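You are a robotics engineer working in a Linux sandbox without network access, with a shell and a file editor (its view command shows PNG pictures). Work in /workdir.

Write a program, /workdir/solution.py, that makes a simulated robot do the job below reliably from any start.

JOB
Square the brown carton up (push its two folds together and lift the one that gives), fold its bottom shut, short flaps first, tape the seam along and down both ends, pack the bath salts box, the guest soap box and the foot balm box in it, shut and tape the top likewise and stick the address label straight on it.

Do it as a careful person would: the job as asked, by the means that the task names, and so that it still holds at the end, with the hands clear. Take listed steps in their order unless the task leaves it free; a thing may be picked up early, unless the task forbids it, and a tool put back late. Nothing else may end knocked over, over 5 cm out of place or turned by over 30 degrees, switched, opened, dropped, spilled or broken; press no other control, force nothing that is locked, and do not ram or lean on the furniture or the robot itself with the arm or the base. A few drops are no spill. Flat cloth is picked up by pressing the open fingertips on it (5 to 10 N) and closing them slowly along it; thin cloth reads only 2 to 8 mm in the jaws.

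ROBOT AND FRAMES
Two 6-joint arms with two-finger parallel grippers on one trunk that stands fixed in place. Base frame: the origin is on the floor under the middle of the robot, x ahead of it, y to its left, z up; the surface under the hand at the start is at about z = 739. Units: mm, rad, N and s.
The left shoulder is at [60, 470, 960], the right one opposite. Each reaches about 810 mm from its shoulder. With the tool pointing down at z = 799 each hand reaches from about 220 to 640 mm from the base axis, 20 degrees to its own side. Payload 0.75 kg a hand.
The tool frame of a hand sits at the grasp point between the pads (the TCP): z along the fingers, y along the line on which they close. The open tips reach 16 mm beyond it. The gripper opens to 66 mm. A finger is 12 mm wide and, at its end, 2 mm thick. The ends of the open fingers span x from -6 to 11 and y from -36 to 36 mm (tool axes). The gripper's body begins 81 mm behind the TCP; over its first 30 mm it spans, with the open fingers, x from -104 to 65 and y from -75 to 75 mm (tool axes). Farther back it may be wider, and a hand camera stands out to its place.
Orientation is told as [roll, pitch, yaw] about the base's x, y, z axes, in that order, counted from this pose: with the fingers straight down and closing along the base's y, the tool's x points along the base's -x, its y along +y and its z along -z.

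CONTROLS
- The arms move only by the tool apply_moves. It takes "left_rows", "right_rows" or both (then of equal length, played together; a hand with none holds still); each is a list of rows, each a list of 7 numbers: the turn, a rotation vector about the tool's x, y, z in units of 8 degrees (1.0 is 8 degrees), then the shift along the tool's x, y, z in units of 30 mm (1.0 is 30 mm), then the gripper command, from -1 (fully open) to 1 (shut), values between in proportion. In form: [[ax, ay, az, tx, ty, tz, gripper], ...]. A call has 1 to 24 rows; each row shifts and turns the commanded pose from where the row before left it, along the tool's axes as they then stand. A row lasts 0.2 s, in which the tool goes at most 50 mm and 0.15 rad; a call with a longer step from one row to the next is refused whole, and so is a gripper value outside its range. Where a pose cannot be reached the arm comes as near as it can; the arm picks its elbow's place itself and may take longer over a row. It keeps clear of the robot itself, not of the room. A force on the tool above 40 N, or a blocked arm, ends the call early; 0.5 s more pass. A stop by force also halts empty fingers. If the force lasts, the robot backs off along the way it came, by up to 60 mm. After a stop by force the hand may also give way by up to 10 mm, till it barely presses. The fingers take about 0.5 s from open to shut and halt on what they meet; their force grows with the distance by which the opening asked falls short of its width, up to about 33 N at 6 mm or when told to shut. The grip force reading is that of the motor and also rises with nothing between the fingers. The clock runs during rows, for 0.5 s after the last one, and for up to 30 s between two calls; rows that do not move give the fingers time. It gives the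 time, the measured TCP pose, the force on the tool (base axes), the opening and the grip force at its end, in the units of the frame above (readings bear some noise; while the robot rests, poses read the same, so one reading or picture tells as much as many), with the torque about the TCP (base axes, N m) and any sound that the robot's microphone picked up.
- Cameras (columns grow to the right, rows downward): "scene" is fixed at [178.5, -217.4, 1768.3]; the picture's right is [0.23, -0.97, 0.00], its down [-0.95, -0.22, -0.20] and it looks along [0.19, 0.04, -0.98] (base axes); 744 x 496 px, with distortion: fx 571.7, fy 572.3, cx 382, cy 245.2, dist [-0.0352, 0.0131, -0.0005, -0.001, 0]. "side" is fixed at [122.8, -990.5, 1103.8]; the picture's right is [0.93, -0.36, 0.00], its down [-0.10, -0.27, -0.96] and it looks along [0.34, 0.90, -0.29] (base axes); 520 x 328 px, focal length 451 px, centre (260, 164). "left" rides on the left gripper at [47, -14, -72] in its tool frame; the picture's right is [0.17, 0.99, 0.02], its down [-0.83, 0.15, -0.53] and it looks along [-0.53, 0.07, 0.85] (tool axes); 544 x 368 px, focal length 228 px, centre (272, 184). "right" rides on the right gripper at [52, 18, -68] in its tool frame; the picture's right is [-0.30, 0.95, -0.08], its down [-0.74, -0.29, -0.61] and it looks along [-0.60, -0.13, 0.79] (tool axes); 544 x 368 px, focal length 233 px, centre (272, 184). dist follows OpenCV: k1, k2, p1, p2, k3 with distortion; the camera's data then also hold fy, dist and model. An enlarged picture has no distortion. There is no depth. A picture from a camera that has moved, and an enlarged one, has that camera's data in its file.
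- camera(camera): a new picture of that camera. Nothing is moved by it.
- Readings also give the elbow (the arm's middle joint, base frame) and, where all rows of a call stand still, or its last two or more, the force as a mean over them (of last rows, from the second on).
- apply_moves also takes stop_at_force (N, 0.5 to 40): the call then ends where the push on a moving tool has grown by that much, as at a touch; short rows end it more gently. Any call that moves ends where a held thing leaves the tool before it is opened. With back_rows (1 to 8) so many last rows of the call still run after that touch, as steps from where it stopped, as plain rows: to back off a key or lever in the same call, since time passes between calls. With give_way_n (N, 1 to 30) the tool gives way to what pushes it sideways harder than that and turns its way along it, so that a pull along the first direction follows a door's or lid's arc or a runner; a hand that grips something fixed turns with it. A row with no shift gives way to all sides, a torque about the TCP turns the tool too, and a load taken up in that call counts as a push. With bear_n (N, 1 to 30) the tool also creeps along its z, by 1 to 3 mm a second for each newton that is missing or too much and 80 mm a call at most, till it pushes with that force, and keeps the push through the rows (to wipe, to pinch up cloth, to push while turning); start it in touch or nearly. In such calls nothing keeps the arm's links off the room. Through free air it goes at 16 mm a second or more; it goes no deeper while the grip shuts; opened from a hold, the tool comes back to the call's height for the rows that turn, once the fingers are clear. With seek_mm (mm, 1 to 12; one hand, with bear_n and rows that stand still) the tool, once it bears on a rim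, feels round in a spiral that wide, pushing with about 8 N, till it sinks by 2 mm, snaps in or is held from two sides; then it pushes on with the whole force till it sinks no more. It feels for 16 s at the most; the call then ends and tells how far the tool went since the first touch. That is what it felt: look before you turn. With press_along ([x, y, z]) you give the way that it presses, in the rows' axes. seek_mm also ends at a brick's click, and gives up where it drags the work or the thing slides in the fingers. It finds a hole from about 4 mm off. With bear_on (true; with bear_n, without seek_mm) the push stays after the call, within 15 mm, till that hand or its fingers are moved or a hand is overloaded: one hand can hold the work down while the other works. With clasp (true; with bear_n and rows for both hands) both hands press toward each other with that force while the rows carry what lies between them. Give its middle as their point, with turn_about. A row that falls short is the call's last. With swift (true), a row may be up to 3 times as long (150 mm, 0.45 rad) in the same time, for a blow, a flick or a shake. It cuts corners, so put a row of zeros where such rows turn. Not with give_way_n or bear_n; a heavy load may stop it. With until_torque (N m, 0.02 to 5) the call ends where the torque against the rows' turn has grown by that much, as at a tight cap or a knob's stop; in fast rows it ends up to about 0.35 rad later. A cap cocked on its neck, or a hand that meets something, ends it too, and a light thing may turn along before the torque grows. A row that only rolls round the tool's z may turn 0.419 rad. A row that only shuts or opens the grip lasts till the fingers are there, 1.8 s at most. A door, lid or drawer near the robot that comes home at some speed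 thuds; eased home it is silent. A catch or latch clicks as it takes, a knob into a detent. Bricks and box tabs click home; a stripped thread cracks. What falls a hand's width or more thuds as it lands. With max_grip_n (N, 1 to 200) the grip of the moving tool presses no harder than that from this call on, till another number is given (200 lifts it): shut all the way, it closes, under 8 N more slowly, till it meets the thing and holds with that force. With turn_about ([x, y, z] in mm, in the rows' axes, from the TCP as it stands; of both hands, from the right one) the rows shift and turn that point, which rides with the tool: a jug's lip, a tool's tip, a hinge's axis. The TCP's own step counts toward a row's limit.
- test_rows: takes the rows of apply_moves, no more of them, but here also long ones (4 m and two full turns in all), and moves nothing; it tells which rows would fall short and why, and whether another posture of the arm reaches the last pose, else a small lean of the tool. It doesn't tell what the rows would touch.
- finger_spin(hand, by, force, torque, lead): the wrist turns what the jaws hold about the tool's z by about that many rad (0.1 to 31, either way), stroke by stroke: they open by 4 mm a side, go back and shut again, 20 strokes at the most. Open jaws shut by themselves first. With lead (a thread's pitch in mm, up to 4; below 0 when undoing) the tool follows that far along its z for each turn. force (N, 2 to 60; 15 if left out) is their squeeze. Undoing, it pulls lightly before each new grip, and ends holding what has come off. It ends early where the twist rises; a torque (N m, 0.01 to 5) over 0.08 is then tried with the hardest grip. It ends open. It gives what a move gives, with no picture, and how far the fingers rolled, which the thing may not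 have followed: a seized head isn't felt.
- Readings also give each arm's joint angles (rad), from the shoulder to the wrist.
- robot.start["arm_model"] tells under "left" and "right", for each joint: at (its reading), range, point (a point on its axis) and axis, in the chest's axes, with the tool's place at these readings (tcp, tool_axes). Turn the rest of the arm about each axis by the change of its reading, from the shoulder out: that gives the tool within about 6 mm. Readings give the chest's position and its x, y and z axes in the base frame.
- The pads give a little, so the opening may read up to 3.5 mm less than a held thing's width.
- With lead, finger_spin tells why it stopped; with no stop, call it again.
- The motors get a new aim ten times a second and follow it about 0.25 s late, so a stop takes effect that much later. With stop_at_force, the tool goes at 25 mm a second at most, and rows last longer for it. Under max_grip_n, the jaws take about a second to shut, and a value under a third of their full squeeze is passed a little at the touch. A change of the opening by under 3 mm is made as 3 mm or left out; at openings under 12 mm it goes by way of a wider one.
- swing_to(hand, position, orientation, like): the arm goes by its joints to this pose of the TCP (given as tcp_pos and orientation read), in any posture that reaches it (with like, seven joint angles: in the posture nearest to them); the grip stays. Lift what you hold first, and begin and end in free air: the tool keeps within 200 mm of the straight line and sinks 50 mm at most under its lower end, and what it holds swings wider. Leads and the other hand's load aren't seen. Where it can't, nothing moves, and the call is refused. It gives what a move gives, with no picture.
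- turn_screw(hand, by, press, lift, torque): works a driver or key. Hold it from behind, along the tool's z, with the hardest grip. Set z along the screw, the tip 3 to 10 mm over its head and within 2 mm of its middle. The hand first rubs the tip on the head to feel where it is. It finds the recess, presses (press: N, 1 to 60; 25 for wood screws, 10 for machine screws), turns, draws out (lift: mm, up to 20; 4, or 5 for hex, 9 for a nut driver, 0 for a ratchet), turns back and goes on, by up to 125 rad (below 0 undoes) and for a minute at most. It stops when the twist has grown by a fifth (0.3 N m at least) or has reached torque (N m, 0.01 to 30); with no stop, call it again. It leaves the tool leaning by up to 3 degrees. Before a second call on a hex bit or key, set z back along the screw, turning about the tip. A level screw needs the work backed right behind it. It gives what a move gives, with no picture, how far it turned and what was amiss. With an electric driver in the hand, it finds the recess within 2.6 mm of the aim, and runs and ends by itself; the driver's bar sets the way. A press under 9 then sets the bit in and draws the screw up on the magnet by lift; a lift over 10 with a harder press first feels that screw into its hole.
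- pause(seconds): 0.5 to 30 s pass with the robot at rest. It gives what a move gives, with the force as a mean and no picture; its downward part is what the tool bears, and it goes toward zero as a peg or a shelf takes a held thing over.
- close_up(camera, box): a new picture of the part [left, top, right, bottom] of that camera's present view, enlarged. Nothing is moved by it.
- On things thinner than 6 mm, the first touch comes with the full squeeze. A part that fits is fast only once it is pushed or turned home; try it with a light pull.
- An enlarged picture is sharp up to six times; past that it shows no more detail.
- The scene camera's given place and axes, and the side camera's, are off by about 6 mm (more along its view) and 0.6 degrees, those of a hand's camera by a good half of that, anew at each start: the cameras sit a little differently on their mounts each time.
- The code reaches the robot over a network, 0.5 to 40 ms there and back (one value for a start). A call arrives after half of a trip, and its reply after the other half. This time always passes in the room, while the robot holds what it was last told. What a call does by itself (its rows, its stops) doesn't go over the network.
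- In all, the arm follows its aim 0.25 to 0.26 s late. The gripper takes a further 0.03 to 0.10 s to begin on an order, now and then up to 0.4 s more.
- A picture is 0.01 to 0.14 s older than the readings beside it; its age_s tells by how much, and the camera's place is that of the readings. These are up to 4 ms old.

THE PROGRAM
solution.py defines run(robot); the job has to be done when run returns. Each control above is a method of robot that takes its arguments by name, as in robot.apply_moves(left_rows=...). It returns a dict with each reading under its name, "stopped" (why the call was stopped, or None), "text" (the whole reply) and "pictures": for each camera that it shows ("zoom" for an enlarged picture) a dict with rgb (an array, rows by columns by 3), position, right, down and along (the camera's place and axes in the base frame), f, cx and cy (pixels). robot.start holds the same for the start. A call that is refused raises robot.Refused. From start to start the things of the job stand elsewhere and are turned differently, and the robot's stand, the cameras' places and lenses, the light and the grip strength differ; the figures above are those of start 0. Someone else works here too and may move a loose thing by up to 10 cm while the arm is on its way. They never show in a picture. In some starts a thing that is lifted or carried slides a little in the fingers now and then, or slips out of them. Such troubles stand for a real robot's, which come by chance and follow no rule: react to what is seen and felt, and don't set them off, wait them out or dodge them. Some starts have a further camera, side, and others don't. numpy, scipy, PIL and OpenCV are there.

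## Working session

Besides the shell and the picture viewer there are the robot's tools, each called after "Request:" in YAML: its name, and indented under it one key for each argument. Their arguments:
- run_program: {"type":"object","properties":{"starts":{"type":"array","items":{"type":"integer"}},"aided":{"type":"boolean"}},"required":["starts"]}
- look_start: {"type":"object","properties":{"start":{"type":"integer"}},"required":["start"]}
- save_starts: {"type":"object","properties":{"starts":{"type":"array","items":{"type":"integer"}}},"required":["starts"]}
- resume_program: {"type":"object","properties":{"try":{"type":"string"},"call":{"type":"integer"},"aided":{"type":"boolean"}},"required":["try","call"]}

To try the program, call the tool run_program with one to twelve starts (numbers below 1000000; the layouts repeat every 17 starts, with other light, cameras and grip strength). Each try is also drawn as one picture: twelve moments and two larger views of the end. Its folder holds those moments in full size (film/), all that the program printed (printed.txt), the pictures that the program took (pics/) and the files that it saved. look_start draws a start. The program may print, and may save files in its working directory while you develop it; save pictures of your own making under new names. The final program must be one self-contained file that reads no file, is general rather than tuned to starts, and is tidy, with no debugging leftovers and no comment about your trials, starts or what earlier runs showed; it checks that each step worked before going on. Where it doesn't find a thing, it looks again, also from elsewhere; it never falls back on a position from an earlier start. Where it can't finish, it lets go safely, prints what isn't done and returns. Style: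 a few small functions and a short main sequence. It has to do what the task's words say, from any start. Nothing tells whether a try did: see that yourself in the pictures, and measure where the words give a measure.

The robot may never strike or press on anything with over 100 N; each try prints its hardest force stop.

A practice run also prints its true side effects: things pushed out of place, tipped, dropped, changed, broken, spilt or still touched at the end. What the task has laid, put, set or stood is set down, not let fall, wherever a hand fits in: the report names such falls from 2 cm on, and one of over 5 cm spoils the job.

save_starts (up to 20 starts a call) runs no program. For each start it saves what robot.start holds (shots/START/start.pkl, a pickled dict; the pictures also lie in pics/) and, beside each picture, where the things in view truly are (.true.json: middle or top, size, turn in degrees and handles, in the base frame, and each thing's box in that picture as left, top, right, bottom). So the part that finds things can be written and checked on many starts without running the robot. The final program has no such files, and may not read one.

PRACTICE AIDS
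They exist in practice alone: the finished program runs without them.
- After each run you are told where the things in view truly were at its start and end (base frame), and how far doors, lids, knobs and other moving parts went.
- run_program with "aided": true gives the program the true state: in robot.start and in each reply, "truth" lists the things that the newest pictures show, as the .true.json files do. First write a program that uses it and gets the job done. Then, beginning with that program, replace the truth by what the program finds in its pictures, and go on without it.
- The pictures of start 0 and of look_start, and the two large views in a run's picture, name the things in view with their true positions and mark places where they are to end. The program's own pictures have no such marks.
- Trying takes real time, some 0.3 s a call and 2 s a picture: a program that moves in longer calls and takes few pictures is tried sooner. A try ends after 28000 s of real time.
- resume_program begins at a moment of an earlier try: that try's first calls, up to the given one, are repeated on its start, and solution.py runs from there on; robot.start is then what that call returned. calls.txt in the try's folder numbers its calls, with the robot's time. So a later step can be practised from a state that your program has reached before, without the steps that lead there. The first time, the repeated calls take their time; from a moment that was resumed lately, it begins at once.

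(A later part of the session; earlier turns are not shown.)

```bash
cd /workdir; ls w | head -80
```

```text
D.npy
a.png
b1.py
b2.py
c1.py
cal1.py
cal2.py
cal3.py
cal57.pkl
cells.pkl
col.py
dry
dry.txt
e.py
f.py
f1.py
f2.py
f3.py
f4.py
f5.py
fb.py
final.py
find1.py
fit.py
fr.py
fr2.py
fr3.py
g1.py
g2.py
g3.py
g4.py
g5.py
geo.py
gun1.py
gun2.py
gun3.py
gun4.py
h.py
k1.py
k2.py
keep.py
lay.png
o.txt
opt.py
p1.py
pk.py
plan1.py
plan2.py
q.py
r1.py
r2.py
r3.py
s1.py
sc0.png
sc1.png
sc2.png
src_097
src_103
src_107
src_111
src_112
src_114
st.py
stiff.py
stop.py
su.py
t.py
t1.py
t2.py
tab.py
tube.py
v.py
vv.py
whole.py
work.py
work2.py
work3.py
wp.pkl
wp.py
```

```bash
cd /workdir && sed -n '/^def gun_at/,/^def holding/p;/^READY/,/^def tape_shows/p' w/src_114/i_tape.py; cat rs.sh; cat rm.py; cat w/g5.py
```

```text
def gun_at(carton, along, height, lean, aside=0):
    """The upright gun with its roller at a place by the seam; the lean is positive with the handle ahead."""
    bend = max(lean, 0) / 14  # leaning ahead, it bends the wrist aside
    R = about_z(carton.yaw) @ about_y(-lean) @ turn(X, bend) @ np.column_stack([-Z, X, -Y])
    return carton.at(along, aside + 2 * bend, height) - R @ ROLLER, R


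def holding(cell, gun):
READY = [(END + 22, TOP, -25), (END + 22, 30, -36)]
UP_AND_OVER = [(END - 22, 54, -46), (END - 14, TOP + 4, -46), (END - 15, TOP + 18, -38), (94, TOP + 10, -20),
               (92, TOP - 15, -12, -7), (40, TOP - 15, 0, -8)]
ALONG = [(-20, TOP - 15, 12, -8), (-70, TOP - 15, 22, -6)]
OVER = [(-108, TOP - 15, 40, -3), (-END - 4, TOP - 8, 54), (-END - 12, TOP - 8, 56), (-END - 4, 40, 61)]


def steady_pose(carton):
    """The left hand on the far flap, beside the gun's way."""
    return tips_at(carton.at(0, 52, HALF_HEIGHT[0] + CARD), leaning(heading(carton.yaw - 42), 64))


def roll(cell, steps, speed=50):
    """Run the roller through places by the seam. Tells what was heard."""
    cell.sounds.clear()
    cell.trace = lambda i: [(np.array(steps[i]), cell.carton.axes.T @ (T[0] + T[1] @ ROLLER - cell.carton.middle), cell.carton.axes.T @ rotvec(T[1] @ gun_at(cell.carton, *steps[i])[1].T), "M", 10 * cell.carton.axes[:, 1] @ cell.now["right_moment"]) for T in [tgun(cell)]][0]  # DEV
    if not cell.move(right=roller_path(cell, steps), speed=speed):
        raise Mishap("the tape gun was stopped on its way")
    return cell.sounds


def stick(cell, end, height, lean, overlaps):
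    """Press the roller on an end wall, ever harder, till the tape is heard to take. Gives how far in to aim along that wall."""
    for overlap in overlaps:
        if "rip" in roll(cell, [(end * (END - overlap), height, lean)]):
            break
    return end * (END - overlap - 4 - 2 * end)


def roller_place(cell):
    gun = carried(ORIGIN, cell.gun_hold, cell.pose("right"))
    return cell.carton.axes.T @ (gun[0] + gun[1] @ ROLLER - cell.carton.middle)


def feel_top(cell):
    """Correct the height of the gun in the fingers while its roller stands on the carton."""
    cell.say("felt", roller_place(cell) - TOP * Z)  # DEV
    cell.gun_hold = shifted(cell.gun_hold, (roller_place(cell)[2] - TOP) * carried(ORIGIN, cell.gun_hold, cell.pose("right"))[1][2])


def lift_left_hand(cell):
    if cell.push["left"].any():
        cell.bear("left", 0)
        cell.shift(40 * Z)
        cell.grip["left"] = 1
        cell.move(shifted(steady_pose(cell.carton), 40 * Z + 130 * heading(cell.carton.yaw + 135)))


def lay_strip(cell):
    """Lay a strip up the right end, along the seam and down the left end, where the blade cuts it."""
    roll(cell, [(END + 4, 22, -43)])
    along = stick(cell, 1, 24, -44, (22, 26, 30))
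    roll(cell, [(along, 24, -44), (along, 46, -44)] + UP_AND_OVER)
    lift_left_hand(cell)
    feel_top(cell)
    roll(cell, ALONG)
    steady = steady_pose(cell.carton)
    steady = shifted(steady, max(0, stretch("left", steady) - 584) * (cell.carton.axes @ [-1, 0.3, 0]))
    cell.move(shifted(steady, 25 * Z))
    cell.settle(shifted(steady, 25 * Z), within=4)
    cell.move(cell.leading("left", shifted(steady, -2 * Z)), speed=60)
    cell.bear("left", 11)
    roll(cell, OVER)
    if roller_place(cell)[2] > 45:  # it still hangs on the edge
        roll(cell, [(-END - 24, TOP, 52), (-END - 16, 40, 58), OVER[-1]])
    along = stick(cell, -1, 44, 61, (22, 26, 30, 34, 38))
    roll(cell, [(along, 44, 61), (along, 10, 58), (along, 14, 55)])
    for lean in 46, 40, 34:
        if "snap" in roll(cell, [(along, 14, lean)]):
            break


def tape_seam(cell):
    """Fetch the gun, tape the seam that the left hand holds shut, and lay the gun down again."""
    pick_gun(cell)
    cell.reach(right=roller_path(cell, READY + UP_AND_OVER + ALONG + OVER), height=1080)
    cell.gun_hold = see_held_gun(cell)
    with contextlib.suppress(Mishap):
        lay_strip(cell)
    along, _, height = np.clip(roller_place(cell) * [1.35, 1, 1], -150, 150)
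    roll(cell, [(along, height + 6, -along / 4.5), (along, TOP + 40, -along / 5)])
    lift_left_hand(cell)
    cell.park("left")
    roll(cell, [(x, TOP + 50, -x / 10) for x in (max(along, 0), 90)], 150)
    if not cell.holds_gun():
        raise Mishap("the tape gun slipped out of the fingers")
    put_gun(cell, cell.gun_home if cell.carton.flaps[4] else cell.gun)


def tape_shows(view, carton, places):
#!/bin/bash
# rs.sh rundir call 'body code' : write a resuming solution.py
printf "import sys; sys.path.insert(0,'/workdir')\nfrom dev import *\ndef body(b):\n    b.quiet=1; b.tracing=0\n    $3\nrun=harness(body,('$1',$2))\n" > /workdir/solution.py
"""rm.py 'code' dir:call ... : solution.py that resumes at any of these moments"""
import sys
open('/workdir/solution.py','w').write("import sys; sys.path.insert(0,'/workdir')\nfrom dev import *\ndef body(b):\n    b.quiet=1; b.tracing=0\n    %s\nrun=multi(%s)\n"%(sys.argv[1],','.join("('%s',%s,body)"%tuple(a.split(':')) for a in sys.argv[2:])))
"""g5.py runs : true roller at the left wall, rips, and the segments seen"""
import sys; sys.path[:0]=['/workdir']
from dev import *
def segs(r,n,h):
    v=getview(r,n,h); e=1 if h=='right' else -1
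    return ''.join('#' if s else '-' for s in tape_shows(v,r.carton,[(e*(END-12),z) for z in (43,25,7)]))
for d in sorted(sum((glob.glob('/workdir/runs/%s*'%a) for a in sys.argv[1:]),[])):
  L=open(d+'/log.txt').read(); r=Replay(d)
  for m in re.finditer(r'\[(\d+)\] felt',L):
    n0=int(m[1]); sh=re.search(r'\[(\d+)\] tape.*\n\[(\d+)\] tape.*\n.*shown',L[m.end():]); last=0; out=[]
    if not sh or (d.endswith('114_start48') and n0>400): continue
    for n in range(n0,n0+18):
        if n in r.pics or n not in r.hist: continue
        r.at(n); c=r.carton; T=tgun(r); C=tcarton(r); A=about_z(c.yaw+wrap(bearing(C[1])-c.yaw,180)); f=lambda h:(lambda G:c.axes.T@(G[0]+G[1]@ROLLER-c.middle))(carried(ORIGIN,r.gun_hold,h))
        if norm(r.aim['right'][0]-last)<.1: continue
        last=r.aim['right'][0]; cmd=f(r.aim['right'])
        if cmd[2]>45 or cmd[0]<-120: continue
        t=A.T@(T[0]+T[1]@ROLLER-C[0]); ax=A.T@T[1][:,2]
        out.append('%.0f,%.0f,%.0f,a%.0f%s'%(t[0]+125.6,t[1],t[2],-57*ax[0],'*'*bool(re.search(r'\[%d\].*rip'%n,L))))
        if cmd[2]<20: break
    print(d[-10:].replace('_start',' '),'t' if c.flaps[4] else 'b','f%.0f'%r.now['right_finger_force'],segs(r,int(sh[2]),'right'),segs(r,int(sh[1]),'left'),' '.join(out[:1]+out[1:][-3:]))
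```

```bash
cd /workdir && cat src/b_arms.py; cat dev.py
```

```text
# ---------------------------------------------------------------- moving

DOWN = np.diag([-1.0, 1, -1])
STIFFNESS = np.array([43, 265, 227, 60, 37, 10.4])
SENSE = {"left": np.array([-1, 1, 1, -1, 1, -1]), "right": np.ones(6)}


class Arms:
    """Moves the two hands and keeps the books on what they were last told."""

    def __init__(self, robot):
        self.robot, self.now, self.sounds = robot, robot.start, []
        self.grip, self.push = {h: -1.0 for h in HANDS}, {h: 0 * Z for h in HANDS}
        self.offsets = {h: np.zeros(6) for h in HANDS}
        self.aim, self.sent, self.rising, self.unsure = {}, {}, {}, set()
        self.take_stock(*HANDS)

    def call(self, control, **arguments):
        reply = getattr(self.robot, control)(**arguments)
        if "left_tcp_pos" in reply:
            self.now = reply
        self.sounds += re.findall(r"rip|snap|thud", " ".join(re.findall(r"heard.*", reply["text"])))
        return reply

    def take_stock(self, *hands):
        for hand in hands:
            self.aim[hand], self.rising[hand] = self.pose(hand), 0
            self.sent[hand] = self.as_read(hand, [self.aim[hand]])[0]
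        self.unsure.update(hands)

    def reading(self, hand):
        R = Rotation.from_euler("xyz", self.now[hand + "_orientation"]).as_matrix()
        return np.array(self.now[hand + "_tcp_pos"]), R @ DOWN

    def joints(self, hand):
        q = np.degrees(self.now[hand + "_joint angles"])[[0, 1, 3, 4, 5, 6]]
        return q * SENSE[hand] + self.offsets[hand]

    def pose(self, hand):
        return nudged(hand, self.reading(hand), self.joints(hand) - self.offsets[hand], self.offsets[hand])

    def tips(self, hand):
        return tips_of(self.pose(hand))

    def width(self, hand):
        return self.now[hand + "_grip_width"]

    def as_read(self, hand, way):
        """What the arm has to be told in order to go truly through these poses."""
        joints, told = [self.joints(hand)], []
        for pose in [self.aim[hand]] + way:
            joints.append(joints[-1] if (q := nearest(hand, pose, joints[-1])) is None else q)
        for pose, before, q in zip(way, joints[1:], joints[2:]):
            self.rising[hand] = np.clip(self.rising[hand] + (before - q) / 0.15, 0, 1)
            lead = friction_lead(hand, q, self.rising[hand], self.push[hand][2]) + force_lead(hand, q, self.push[hand])
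            told.append(nudged(hand, pose, q, lead - self.offsets[hand]))
        return told

    def play(self, ways, **options):
        """Send lists of poses, a row for each. Tells whether all of them were run."""
        count = max(map(len, ways.values()))
        told = {h: [self.sent[h]] + self.as_read(h, w + w[-1:] * (count - len(w))) for h, w in ways.items()}
        parts = [max(row_count(w[i], w[i + 1], 49, 8.5) for w in told.values()) for i in range(count)]
        told = {h: w[:1] + [between(a, b, (k + 1) / n) for a, b, n in zip(w, w[1:], parts) for k in range(n)]
                for h, w in told.items()}
        for i in range(0, sum(parts), 24):
            rows = {h + "_rows": [np.r_[rotvec(a[1].T @ b[1]) / 8, a[1].T @ (b[0] - a[0]) / 30, self.grip[h]].tolist()
                                  for a, b in zip(w[i:i + 24], w[i + 1:])] for h, w in told.items()}
            reply = self.call("apply_moves", **rows, **options)
            short = re.search(r"(left|right) hand out of reach.*?row (\d+)", reply["text"])
            self.sent.update({h: w[i + int(short[2]) if short else min(i + 24, sum(parts))] for h, w in told.items()})
            if reply["stopped"] or short:
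                self.aim.update({h: self.pose(h) for h in ways})
                self.take_stock(*(HANDS if reply["stopped"] else [short[1]]))
                if (lost := re.search(r"(left|right) hand.{0,20} left the tool", reply["text"])) and self.grip[lost[1]] == 1:
                    raise Mishap("a thing slipped out of the fingers")
                return False
        self.aim.update({h: w[-1] for h, w in ways.items()})
        if "bear_n" in options:
            self.take_stock(*ways)
        return True

    def move(self, left=None, right=None, speed=150, rest=0, **options):
        """Take one hand or both in straight lines through a pose or a list of poses."""
        paths = as_paths(left, right)
        ways = {h: [self.aim[h]] for h in paths}
        for i in range(max(map(len, paths.values()))):
            legs = {h: (ways[h][-1], p[min(i, len(p) - 1)]) for h, p in paths.items()}
            n = max(row_count(a, b, speed / 5, min(8, speed / 15)) for a, b in legs.values())
            for h, (a, b) in legs.items():
                ways[h] += [between(a, b, k / n) for k in range(1, n + 1)]
        return self.play({h: w[1:] + w[-1:] * rest for h, w in ways.items()}, **options)

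    def shift(self, left=None, right=None, **options):
        return self.move(**{h: shifted(self.aim[h], by) for h, by in zip(HANDS, (left, right))
                            if by is not None}, **options)

    def settle(self, left=None, right=None, within=2.0, pressing=np.zeros(3), tries=4, **options):
        """Aim past what the soft joints leave undone till the hands are as wanted, but for the way they press."""
        goals = {h: p[0] for h, p in as_paths(left, right).items()}
        for _ in range(tries):
            lags = {h: (np.eye(3) - np.outer(pressing, pressing)) @ (p - self.pose(h)[0]) for h, (p, _) in goals.items()}
            fixes = {h: (self.aim[h][0] + lag * min(1, 25 / norm(lag)), goals[h][1] @ self.pose(h)[1].T @ self.aim[h][1])
                     for h, lag in lags.items() if norm(lag) > within}
            if not fixes or not self.move(**fixes, **options):
                break

    def arrive(self, left=None, right=None, within=2.0, **options):
        """Move, and settle on the last poses."""
        if not self.move(left, right, **options):
            raise Mishap("an arm was stopped on its way")
        self.settle(**{h: path[-1] for h, path in as_paths(left, right).items()}, within=within)

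    def leading(self, hand, pose):
        """A pose plus the lead by which the aim now runs ahead of the hand."""
        p, R = self.pose(hand)
        return pose[0] + self.aim[hand][0] - p, self.aim[hand][1] @ R.T @ pose[1]

    def track(self, left=None, right=None, speed=100):
        """Follow paths under load, pose by pose, making up for what the joints give."""
        paths = as_paths(left, right)
        return all(self.move(**{h: self.leading(h, pose) for h, pose in zip(paths, poses)}, speed=speed)
                   for poses in zip(*paths.values()))

    def bear(self, hand, force):
        """Press straight down where the hand touches, or with 0 stop doing so."""
        before = self.push[hand]
        for share in 0.5, 1:
            self.push[hand] = before + share * (-force * Z - before)
            self.play({hand: [self.aim[hand]] * 2})

    def jaws(self, rest=3, force=200, **widths):
        self.grip.update({h: 1 - w / 33 for h, w in widths.items()})
        return self.play({h: [self.aim[h]] * (1 + rest) for h in widths}, max_grip_n=force)

    def swing_to(self, hand, q):
        """Go by the joints to a posture close by; this also settles any doubt about the arm's aim."""
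        (p, R), = self.as_read(hand, [forward(hand, q)])
        with contextlib.suppress(self.robot.Refused):
            reply = self.call("swing_to", hand=hand, position=p.tolist(), orientation=Rotation.from_matrix(R @ DOWN).as_euler("xyz").tolist(),
                              like=np.insert(np.radians(q - self.offsets[hand]) * SENSE[hand], 2, 0).tolist())
            self.aim[hand], self.sent[hand] = forward(hand, q), (p, R)
            self.unsure.discard(hand)
            self.take_stock(*HANDS * bool(reply["stopped"]))

    def reach(self, left=None, right=None, height=1060, **widths):
        """Go through free air to where paths begin, in postures that suit the whole paths."""
        self.grip.update({h[:-6]: 1 - w / 33 for h, w in widths.items()})
        goals = {h: best_posture(h, path) for h, path in as_paths(left, right).items()}
        if min(room for _, room in goals.values()) < 0:
            raise Failed("a place is out of reach")

        def way(hand):
            return swing(hand, self.joints(hand), goals[hand][0], height, 0.5 if self.push[hand].any() else 1)

        for _ in range(3):
            if self.play({h: [forward(h, q) for q in way(h) + [goals[h][0]] * 2] for h in goals}):
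                for hand in self.unsure & set(goals):
                    self.swing_to(hand, goals[hand][0])
                return
            for hand in goals:
                if abs(self.joints(hand)[4]) < 12:  # rows can't steer a straight wrist
                    self.swing_to(hand, next(q for q in way(hand) if abs(q[4]) >= min(20, abs(goals[hand][0][4]))))
        raise Mishap("an arm was stopped on its way")


def friction_lead(hand, q, rising, load):
    """Degrees by which the joints' aims have to run ahead, by what they bear and the way that each last turned."""
    elbow = 60 * cos(q[1]) + 300 * sin(q[1])
    levers = elbow + 300 * sin(q[1] + q[2]) + (forward(hand, q)[0] - SHOULDER[hand]) @ heading(q[0]) / 2
    strain = np.array([1, (levers + elbow) / 1000, (levers - 1.5 * elbow) / 450, 1, 1, 1])
    return (strain * ([0.12, -0.35, 0.05, 0.1, 0.12, 0.1] - rising * [0.24, 1.65, 0.7, 0.2, 0.4, 0.2])
            - load * rising * [0, 0.1, 0, 0, 0, 0])


def force_lead(hand, q, force):
    """Degrees by which the soft joints' aims have to run ahead for the hand to exert a force."""
    levers = np.array([forward(hand, q + e)[0] - forward(hand, q - e)[0] for e in np.eye(6) / 2]) if force.any() else np.zeros((6, 3))
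    return np.degrees(np.degrees(levers) @ force / 1000 / STIFFNESS)


def swing(hand, q, goal, height, pace):
    """Postures that lead up, across and down from one to another, turning the wrist while high."""
    way, ends = [q], [forward(hand, q)[0], forward(hand, goal)[0]]
    high = [SHOULDER[hand] + outward(hand, p) * np.clip(norm((p - SHOULDER[hand])[:2]), 330, 500)
            + Z * (max(height, p[2]) - SHOULDER[hand][2]) for p in ends]
    for point, wrist in (high[0], q[3:]), (high[1], goal[3:]), (ends[1], goal[3:]):
        p, w = forward(hand, q)[0], q[3:].copy()
        steps = np.linspace(0, 1, int(max(norm(point - p) / 10, np.abs(wrist - w).sum() / 3)) + 2)[1:]
        steerable = np.cumsum((np.abs(w[1] + steps * (wrist[1] - w[1])) > 20) + 0.001)
        for t, twist in zip(steps, steerable / steerable[-1]):
            q = place_with_wrist(hand, np.r_[q[:3], w + [twist, t, t] * (wrist - w)], p + t * (point - p))
            way.append(q)
    return thinned(hand, way + [goal], pace)


def as_paths(left, right):
    return {h: [p] if isinstance(p, tuple) else list(p) for h, p in zip(HANDS, (left, right)) if p is not None}


def thinned(hand, way, pace):
    """As few postures of a fine path as a row's limits allow."""
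    kept = way[:1]
    for q, ahead in zip(way, way[1:]):
        if row_count(forward(hand, kept[-1]), forward(hand, ahead), 46 * pace, 8 * pace) > 1 or np.abs(ahead - kept[-1]).max() > 14 * pace:
            kept.append(q)
    return kept[1:] + way[-1:]


def row_count(a, b, step, angle):
    return int(max(norm(b[0] - a[0]) / step, norm(rotvec(a[1].T @ b[1])) / angle)) + 1

"""development harness: loads src/*.py into this namespace, logs, saves state for resume"""
import glob, pickle, time, traceback, os
for f in sorted(glob.glob('/workdir/src/*.py')): exec(compile(open(f).read(),f,'exec'))
np.set_printoptions(precision=1,suppress=True,linewidth=200)
from lib0 import project as proj0
import io
def dumps(d,me):
    class P(pickle.Pickler):
        def persistent_id(_,o): return 'me' if o is me else None
    f=io.BytesIO(); P(f).dump(d); return f.getvalue()
def loads(x,me):
    class U(pickle.Unpickler):
        def persistent_load(_,i): return me
    return U(io.BytesIO(x)).load()
def _vs(v): return {**{k:x for k,x in v.__dict__.items() if k not in('rgb','hue','vivid','bright','hiding')},'shape':v.hue.shape}
def _vl(v,d): v.__dict__.update(d); v.hue=np.broadcast_to(0,d['shape'])
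View.__getstate__,View.__setstate__=_vs,_vl
class Dev(Cell):
    def __init__(s,robot,resume=None):
        s.n=0; s.hist={}; s.log=open('log.txt','w'); s.v={}; s.truth={}; s.t0=time.time()
        if resume:
            s.robot=robot
            s.hist={k:v for k,v in pickle.load(open(f'/workdir/runs/{resume[0]}/hist.pkl','rb')).items() if k<=resume[1]}
            s.n=resume[1]; s.rising={h:0 for h in HANDS}; s.__dict__.update(loads(s.hist[s.n],s))
            s.__dict__.setdefault('edges',[(X,176),(-Y,-380)])
            if 'push' not in s.__dict__: s.push={h:Z*s.__dict__.get('load',{h:0})[h] for h in HANDS}
        else:
            Cell.__init__(s,robot); s.cams={c:{**p,'rgb':p['rgb'][:,:,:0]} for c,p in s.now['pictures'].items()}; s.note(s.now)
    def say(s,*a): print(f'[{s.n}]',*[round(x,1) if isinstance(x,float) else x for x in a],file=s.log,flush=True)
    def note(s,r):
        for t in r.get('truth',[]): s.truth[t['name'].replace('brown carton ','')]={**t,'n':s.n}
    def save(s,disk=False):
        d={k:v for k,v in s.__dict__.items() if k not in('robot','hist','log','t0','say','trace')}; d['now']={k:v for k,v in s.now.items() if k not in('pictures','truth','text')}
        s.hist[s.n]=dumps(d,s)
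        if disk: pickle.dump(s.hist,open('hist.pkl','wb'))
    def call(s,name,**kw):
        s.save(); s.n+=1
        r=Arms.call(s,name,**kw); s.note(r)
        if name in('camera','close_up'):
            pic=list(r['pictures'].values())[0]; pickle.dump(pic,open(f'p{s.n:04d}.pkl','wb'))
        if name=='apply_moves':
            extra=[l for l in r['text'].split('\n') if not l.startswith(('left_','right_','chest','t:','right joints allow','left joints allow','stops so far'))]
            if r['stopped'] or extra: s.say('STOP',extra)
        return r
    def move(s,left=None,right=None,rest=0,**kw):
        f=s.__dict__.pop('trace',None)
        if not f or not s.truth or not getattr(s,'tracing',1): return Arms.move(s,left,right,rest=rest,**kw)
        P=as_paths(left,right); N=max(map(len,P.values()))
        for i in range(N):
            ok=Arms.move(s,**{h:p[min(i,len(p)-1)] for h,p in P.items()},rest=rest*(i==N-1),**kw)
            try: s.angles(*f(i))
            except KeyError: s.angles()
            if not ok: return False
        return True
    def show(s,*hs):
        for h in hs or HANDS:
            p,R=s.pose(h); c=s.aim[h]
            s.say(h[0],'tips',s.tips(h),'e',p-c[0],'F',s.now[h+'_force'],'w',s.width(h))
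    def zoom(s,c,P,half):
        pic=s.cams[c]; u,v=proj0(pic,P)[0]; H,W=pic['rgb'].shape[:2]
        d=min(half*pic['f']/((np.array(P)-pic['position'])@pic['along']),W/2); a=d*H/W
        u=np.clip(u,d,W-d); v=np.clip(v,a,H-a)
        r=s.call('close_up',camera=c,box=[int(u-d),int(v-a),int(u+d),int(v+a)])['pictures']['zoom']
        cv2.imwrite(f'z{s.n:04d}.jpg',r['rgb'][...,::-1]); return r
    def snap(s,c):
        r=s.call('camera',camera=c)['pictures'][c]; cv2.imwrite(f'z{s.n:04d}.jpg',r['rgb'][...,::-1]); return r
    def angles(s,*pre):
        f=s.truth.get('brown carton',{})
        s.say(*pre,' '.join(f"{''.join(w[0] for w in k.split())}={t['now']:.0f}" for k,t in sorted(s.truth.items()) if 'now' in t and t['n']==s.n and abs(t['now'])>=1.5 and not(getattr(s,'quiet',0) and abs(t['now']-90)<3.5)),
              '|',*s.fresh([f.get(k) for k in('centre','yaw','tilt')]) if f.get('n')==s.n else '')
    def fresh(s,v):
        o=getattr(s,'lastc',None); w=np.r_[v[0],v[1],v[2] or 0]
        if o is not None and np.abs(o-w).max()<1.5: return ''
        s.lastc=w; return [w]
def harness(body,resume=None):
    def run(robot):
        b=Dev(robot,resume)
        try: body(b)
        except Exception: b.say(traceback.format_exc()[-900:])
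        b.save(True); b.say('END t',b.now['t'],'real',time.time()-b.t0)
    return run
STEPS=[survey,square_up,seal,turn_over,pack,seal,stick_label,return_gun]
def steps(b,first=0,last=8):
    b.quiet=1; b.tracing=0
    for i in range(max(first,b.n>0),last): STEPS[i](b); b.park(); b.say('== done',i,STEPS[i].__name__,np.r_[b.workplace.middle[:2],b.workplace.yaw] if i in(1,3) else '')
def tcarton(b):
    """true frame: centre, ex, n (front->back normal), up (toward bottom flaps), theta"""
    P={k:np.array(b.truth[k]['centre']) for k in('brown carton','back wall','left wall','right wall') if k in b.truth}
    if len(P)<3: return 0*Z,X,Y,Z,0
    if 'brown carton' in P and 'back wall' in P: C=(P['brown carton']+P['back wall'])/2
    else: C=(P['left wall']+P['right wall'])/2
    ex=unit(C-P['left wall'] if 'left wall' in P else P['right wall']-C); w=unit(P['back wall']-C if 'back wall' in P else C-P['brown carton'])
    up=unit(np.cross(ex,w)); return C,ex,np.cross(up,ex),up,0
def hgap(b,L=None,R=None):
    L=L or b.aim['left']; R=R or b.aim['right']
    return round(gaps(body_blocks('left',L)+finger_blocks(L,33*(1-b.grip['left'])),body_blocks('right',R)+finger_blocks(R,33*(1-b.grip['right']))).min())
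class Replay(Dev):
    """offline access to a run's states and pictures"""
    def __init__(s,d):
        s.d=d if '/' in d else '/workdir/runs/'+d; s.hist=pickle.load(open(s.d+'/hist.pkl','rb')); s.pics=sorted(int(f[-8:-4]) for f in glob.glob(s.d+'/p[0-9]*.pkl'))
    def at(s,n): s.__dict__.update(loads(s.hist[n],s)); return s
    def call(s,name,**kw):
        p=pickle.load(open(f'{s.d}/p{s.n:04d}.pkl','rb')); return {'pictures':{kw['camera']:p,'zoom':p}}
    def view(s,E,n):
        off=s.__dict__.get('offsets'); s.at(n); s.offsets=off or s.offsets; p=s.call(0,camera='x')['pictures']['x']; w=E.whole
        c='scene' if p['position'][2]>1500 else min(HANDS,key=lambda h:norm(s.pose(h)[0]-p['position']))
        v=E.look(c); E.whole=w or E.whole; return v
def draw(v,blocks,im=None,col=(255,0,0),pose=None):
    im=((v.rgb*1.15).clip(0,1)*255).astype(np.uint8)[...,::-1].copy() if im is None else im; pose=pose or v.pose
    if not blocks: return im
    r=rims(blocks,pose[0],4); P=placed(blocks,r[:,0].astype(int),r[:,1:4])
    for p in v.pixels(P[depths(blocks,pose[0],P)>-1],pose).round().astype(int):
        if 0<=p[0]<im.shape[1] and 0<=p[1]<im.shape[0]: im[p[1],p[0]]=col
    return im
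def sheet(ims,cols,w,h=None,f='/workdir/w/a.png'):
    h=h or w*2//3; out=np.zeros((h*((len(ims)-1)//cols+1),w*cols,3),np.uint8)
    for i,m in enumerate(ims):
        k=min(w/m.shape[1],h/m.shape[0]); m=cv2.resize(m,(int(m.shape[1]*k),int(m.shape[0]*k)),interpolation=cv2.INTER_AREA if k<1 else cv2.INTER_CUBIC); out[i//cols*h:,i%cols*w:][:m.shape[0],:m.shape[1]]=m
    cv2.imwrite(f,out)
def tgun(b):
    t=b.truth['red tape gun']; c=np.array(t['centre']); d=unit(c-t['handles'][0]); y=-b.pose('right')[1][:,1]
    z=unit(np.cross(d,y)); return c,np.column_stack([d,np.cross(z,d),z])@about_z(-10.2)
def getview(r,n,cam='scene'):
    r.at(n-1); E=r.eyes; r.n=n; E.arms=r; w=E.whole; v=E.look(cam); E.whole=w; return v
def multi(*cases):
    """cases: (rundir, call, body); picks the one whose recorded time matches"""
    def run(robot):
        d,n,body=min(cases,key=lambda c:(lambda r:abs(r.now['t']-robot.start['t'])+norm(np.subtract(r.now['right_tcp_pos'],robot.start.get('right_tcp_pos',r.now['right_tcp_pos']))))(Replay(c[0]).at(c[1])))
        harness(body,(d,n))(robot)
    return run
```

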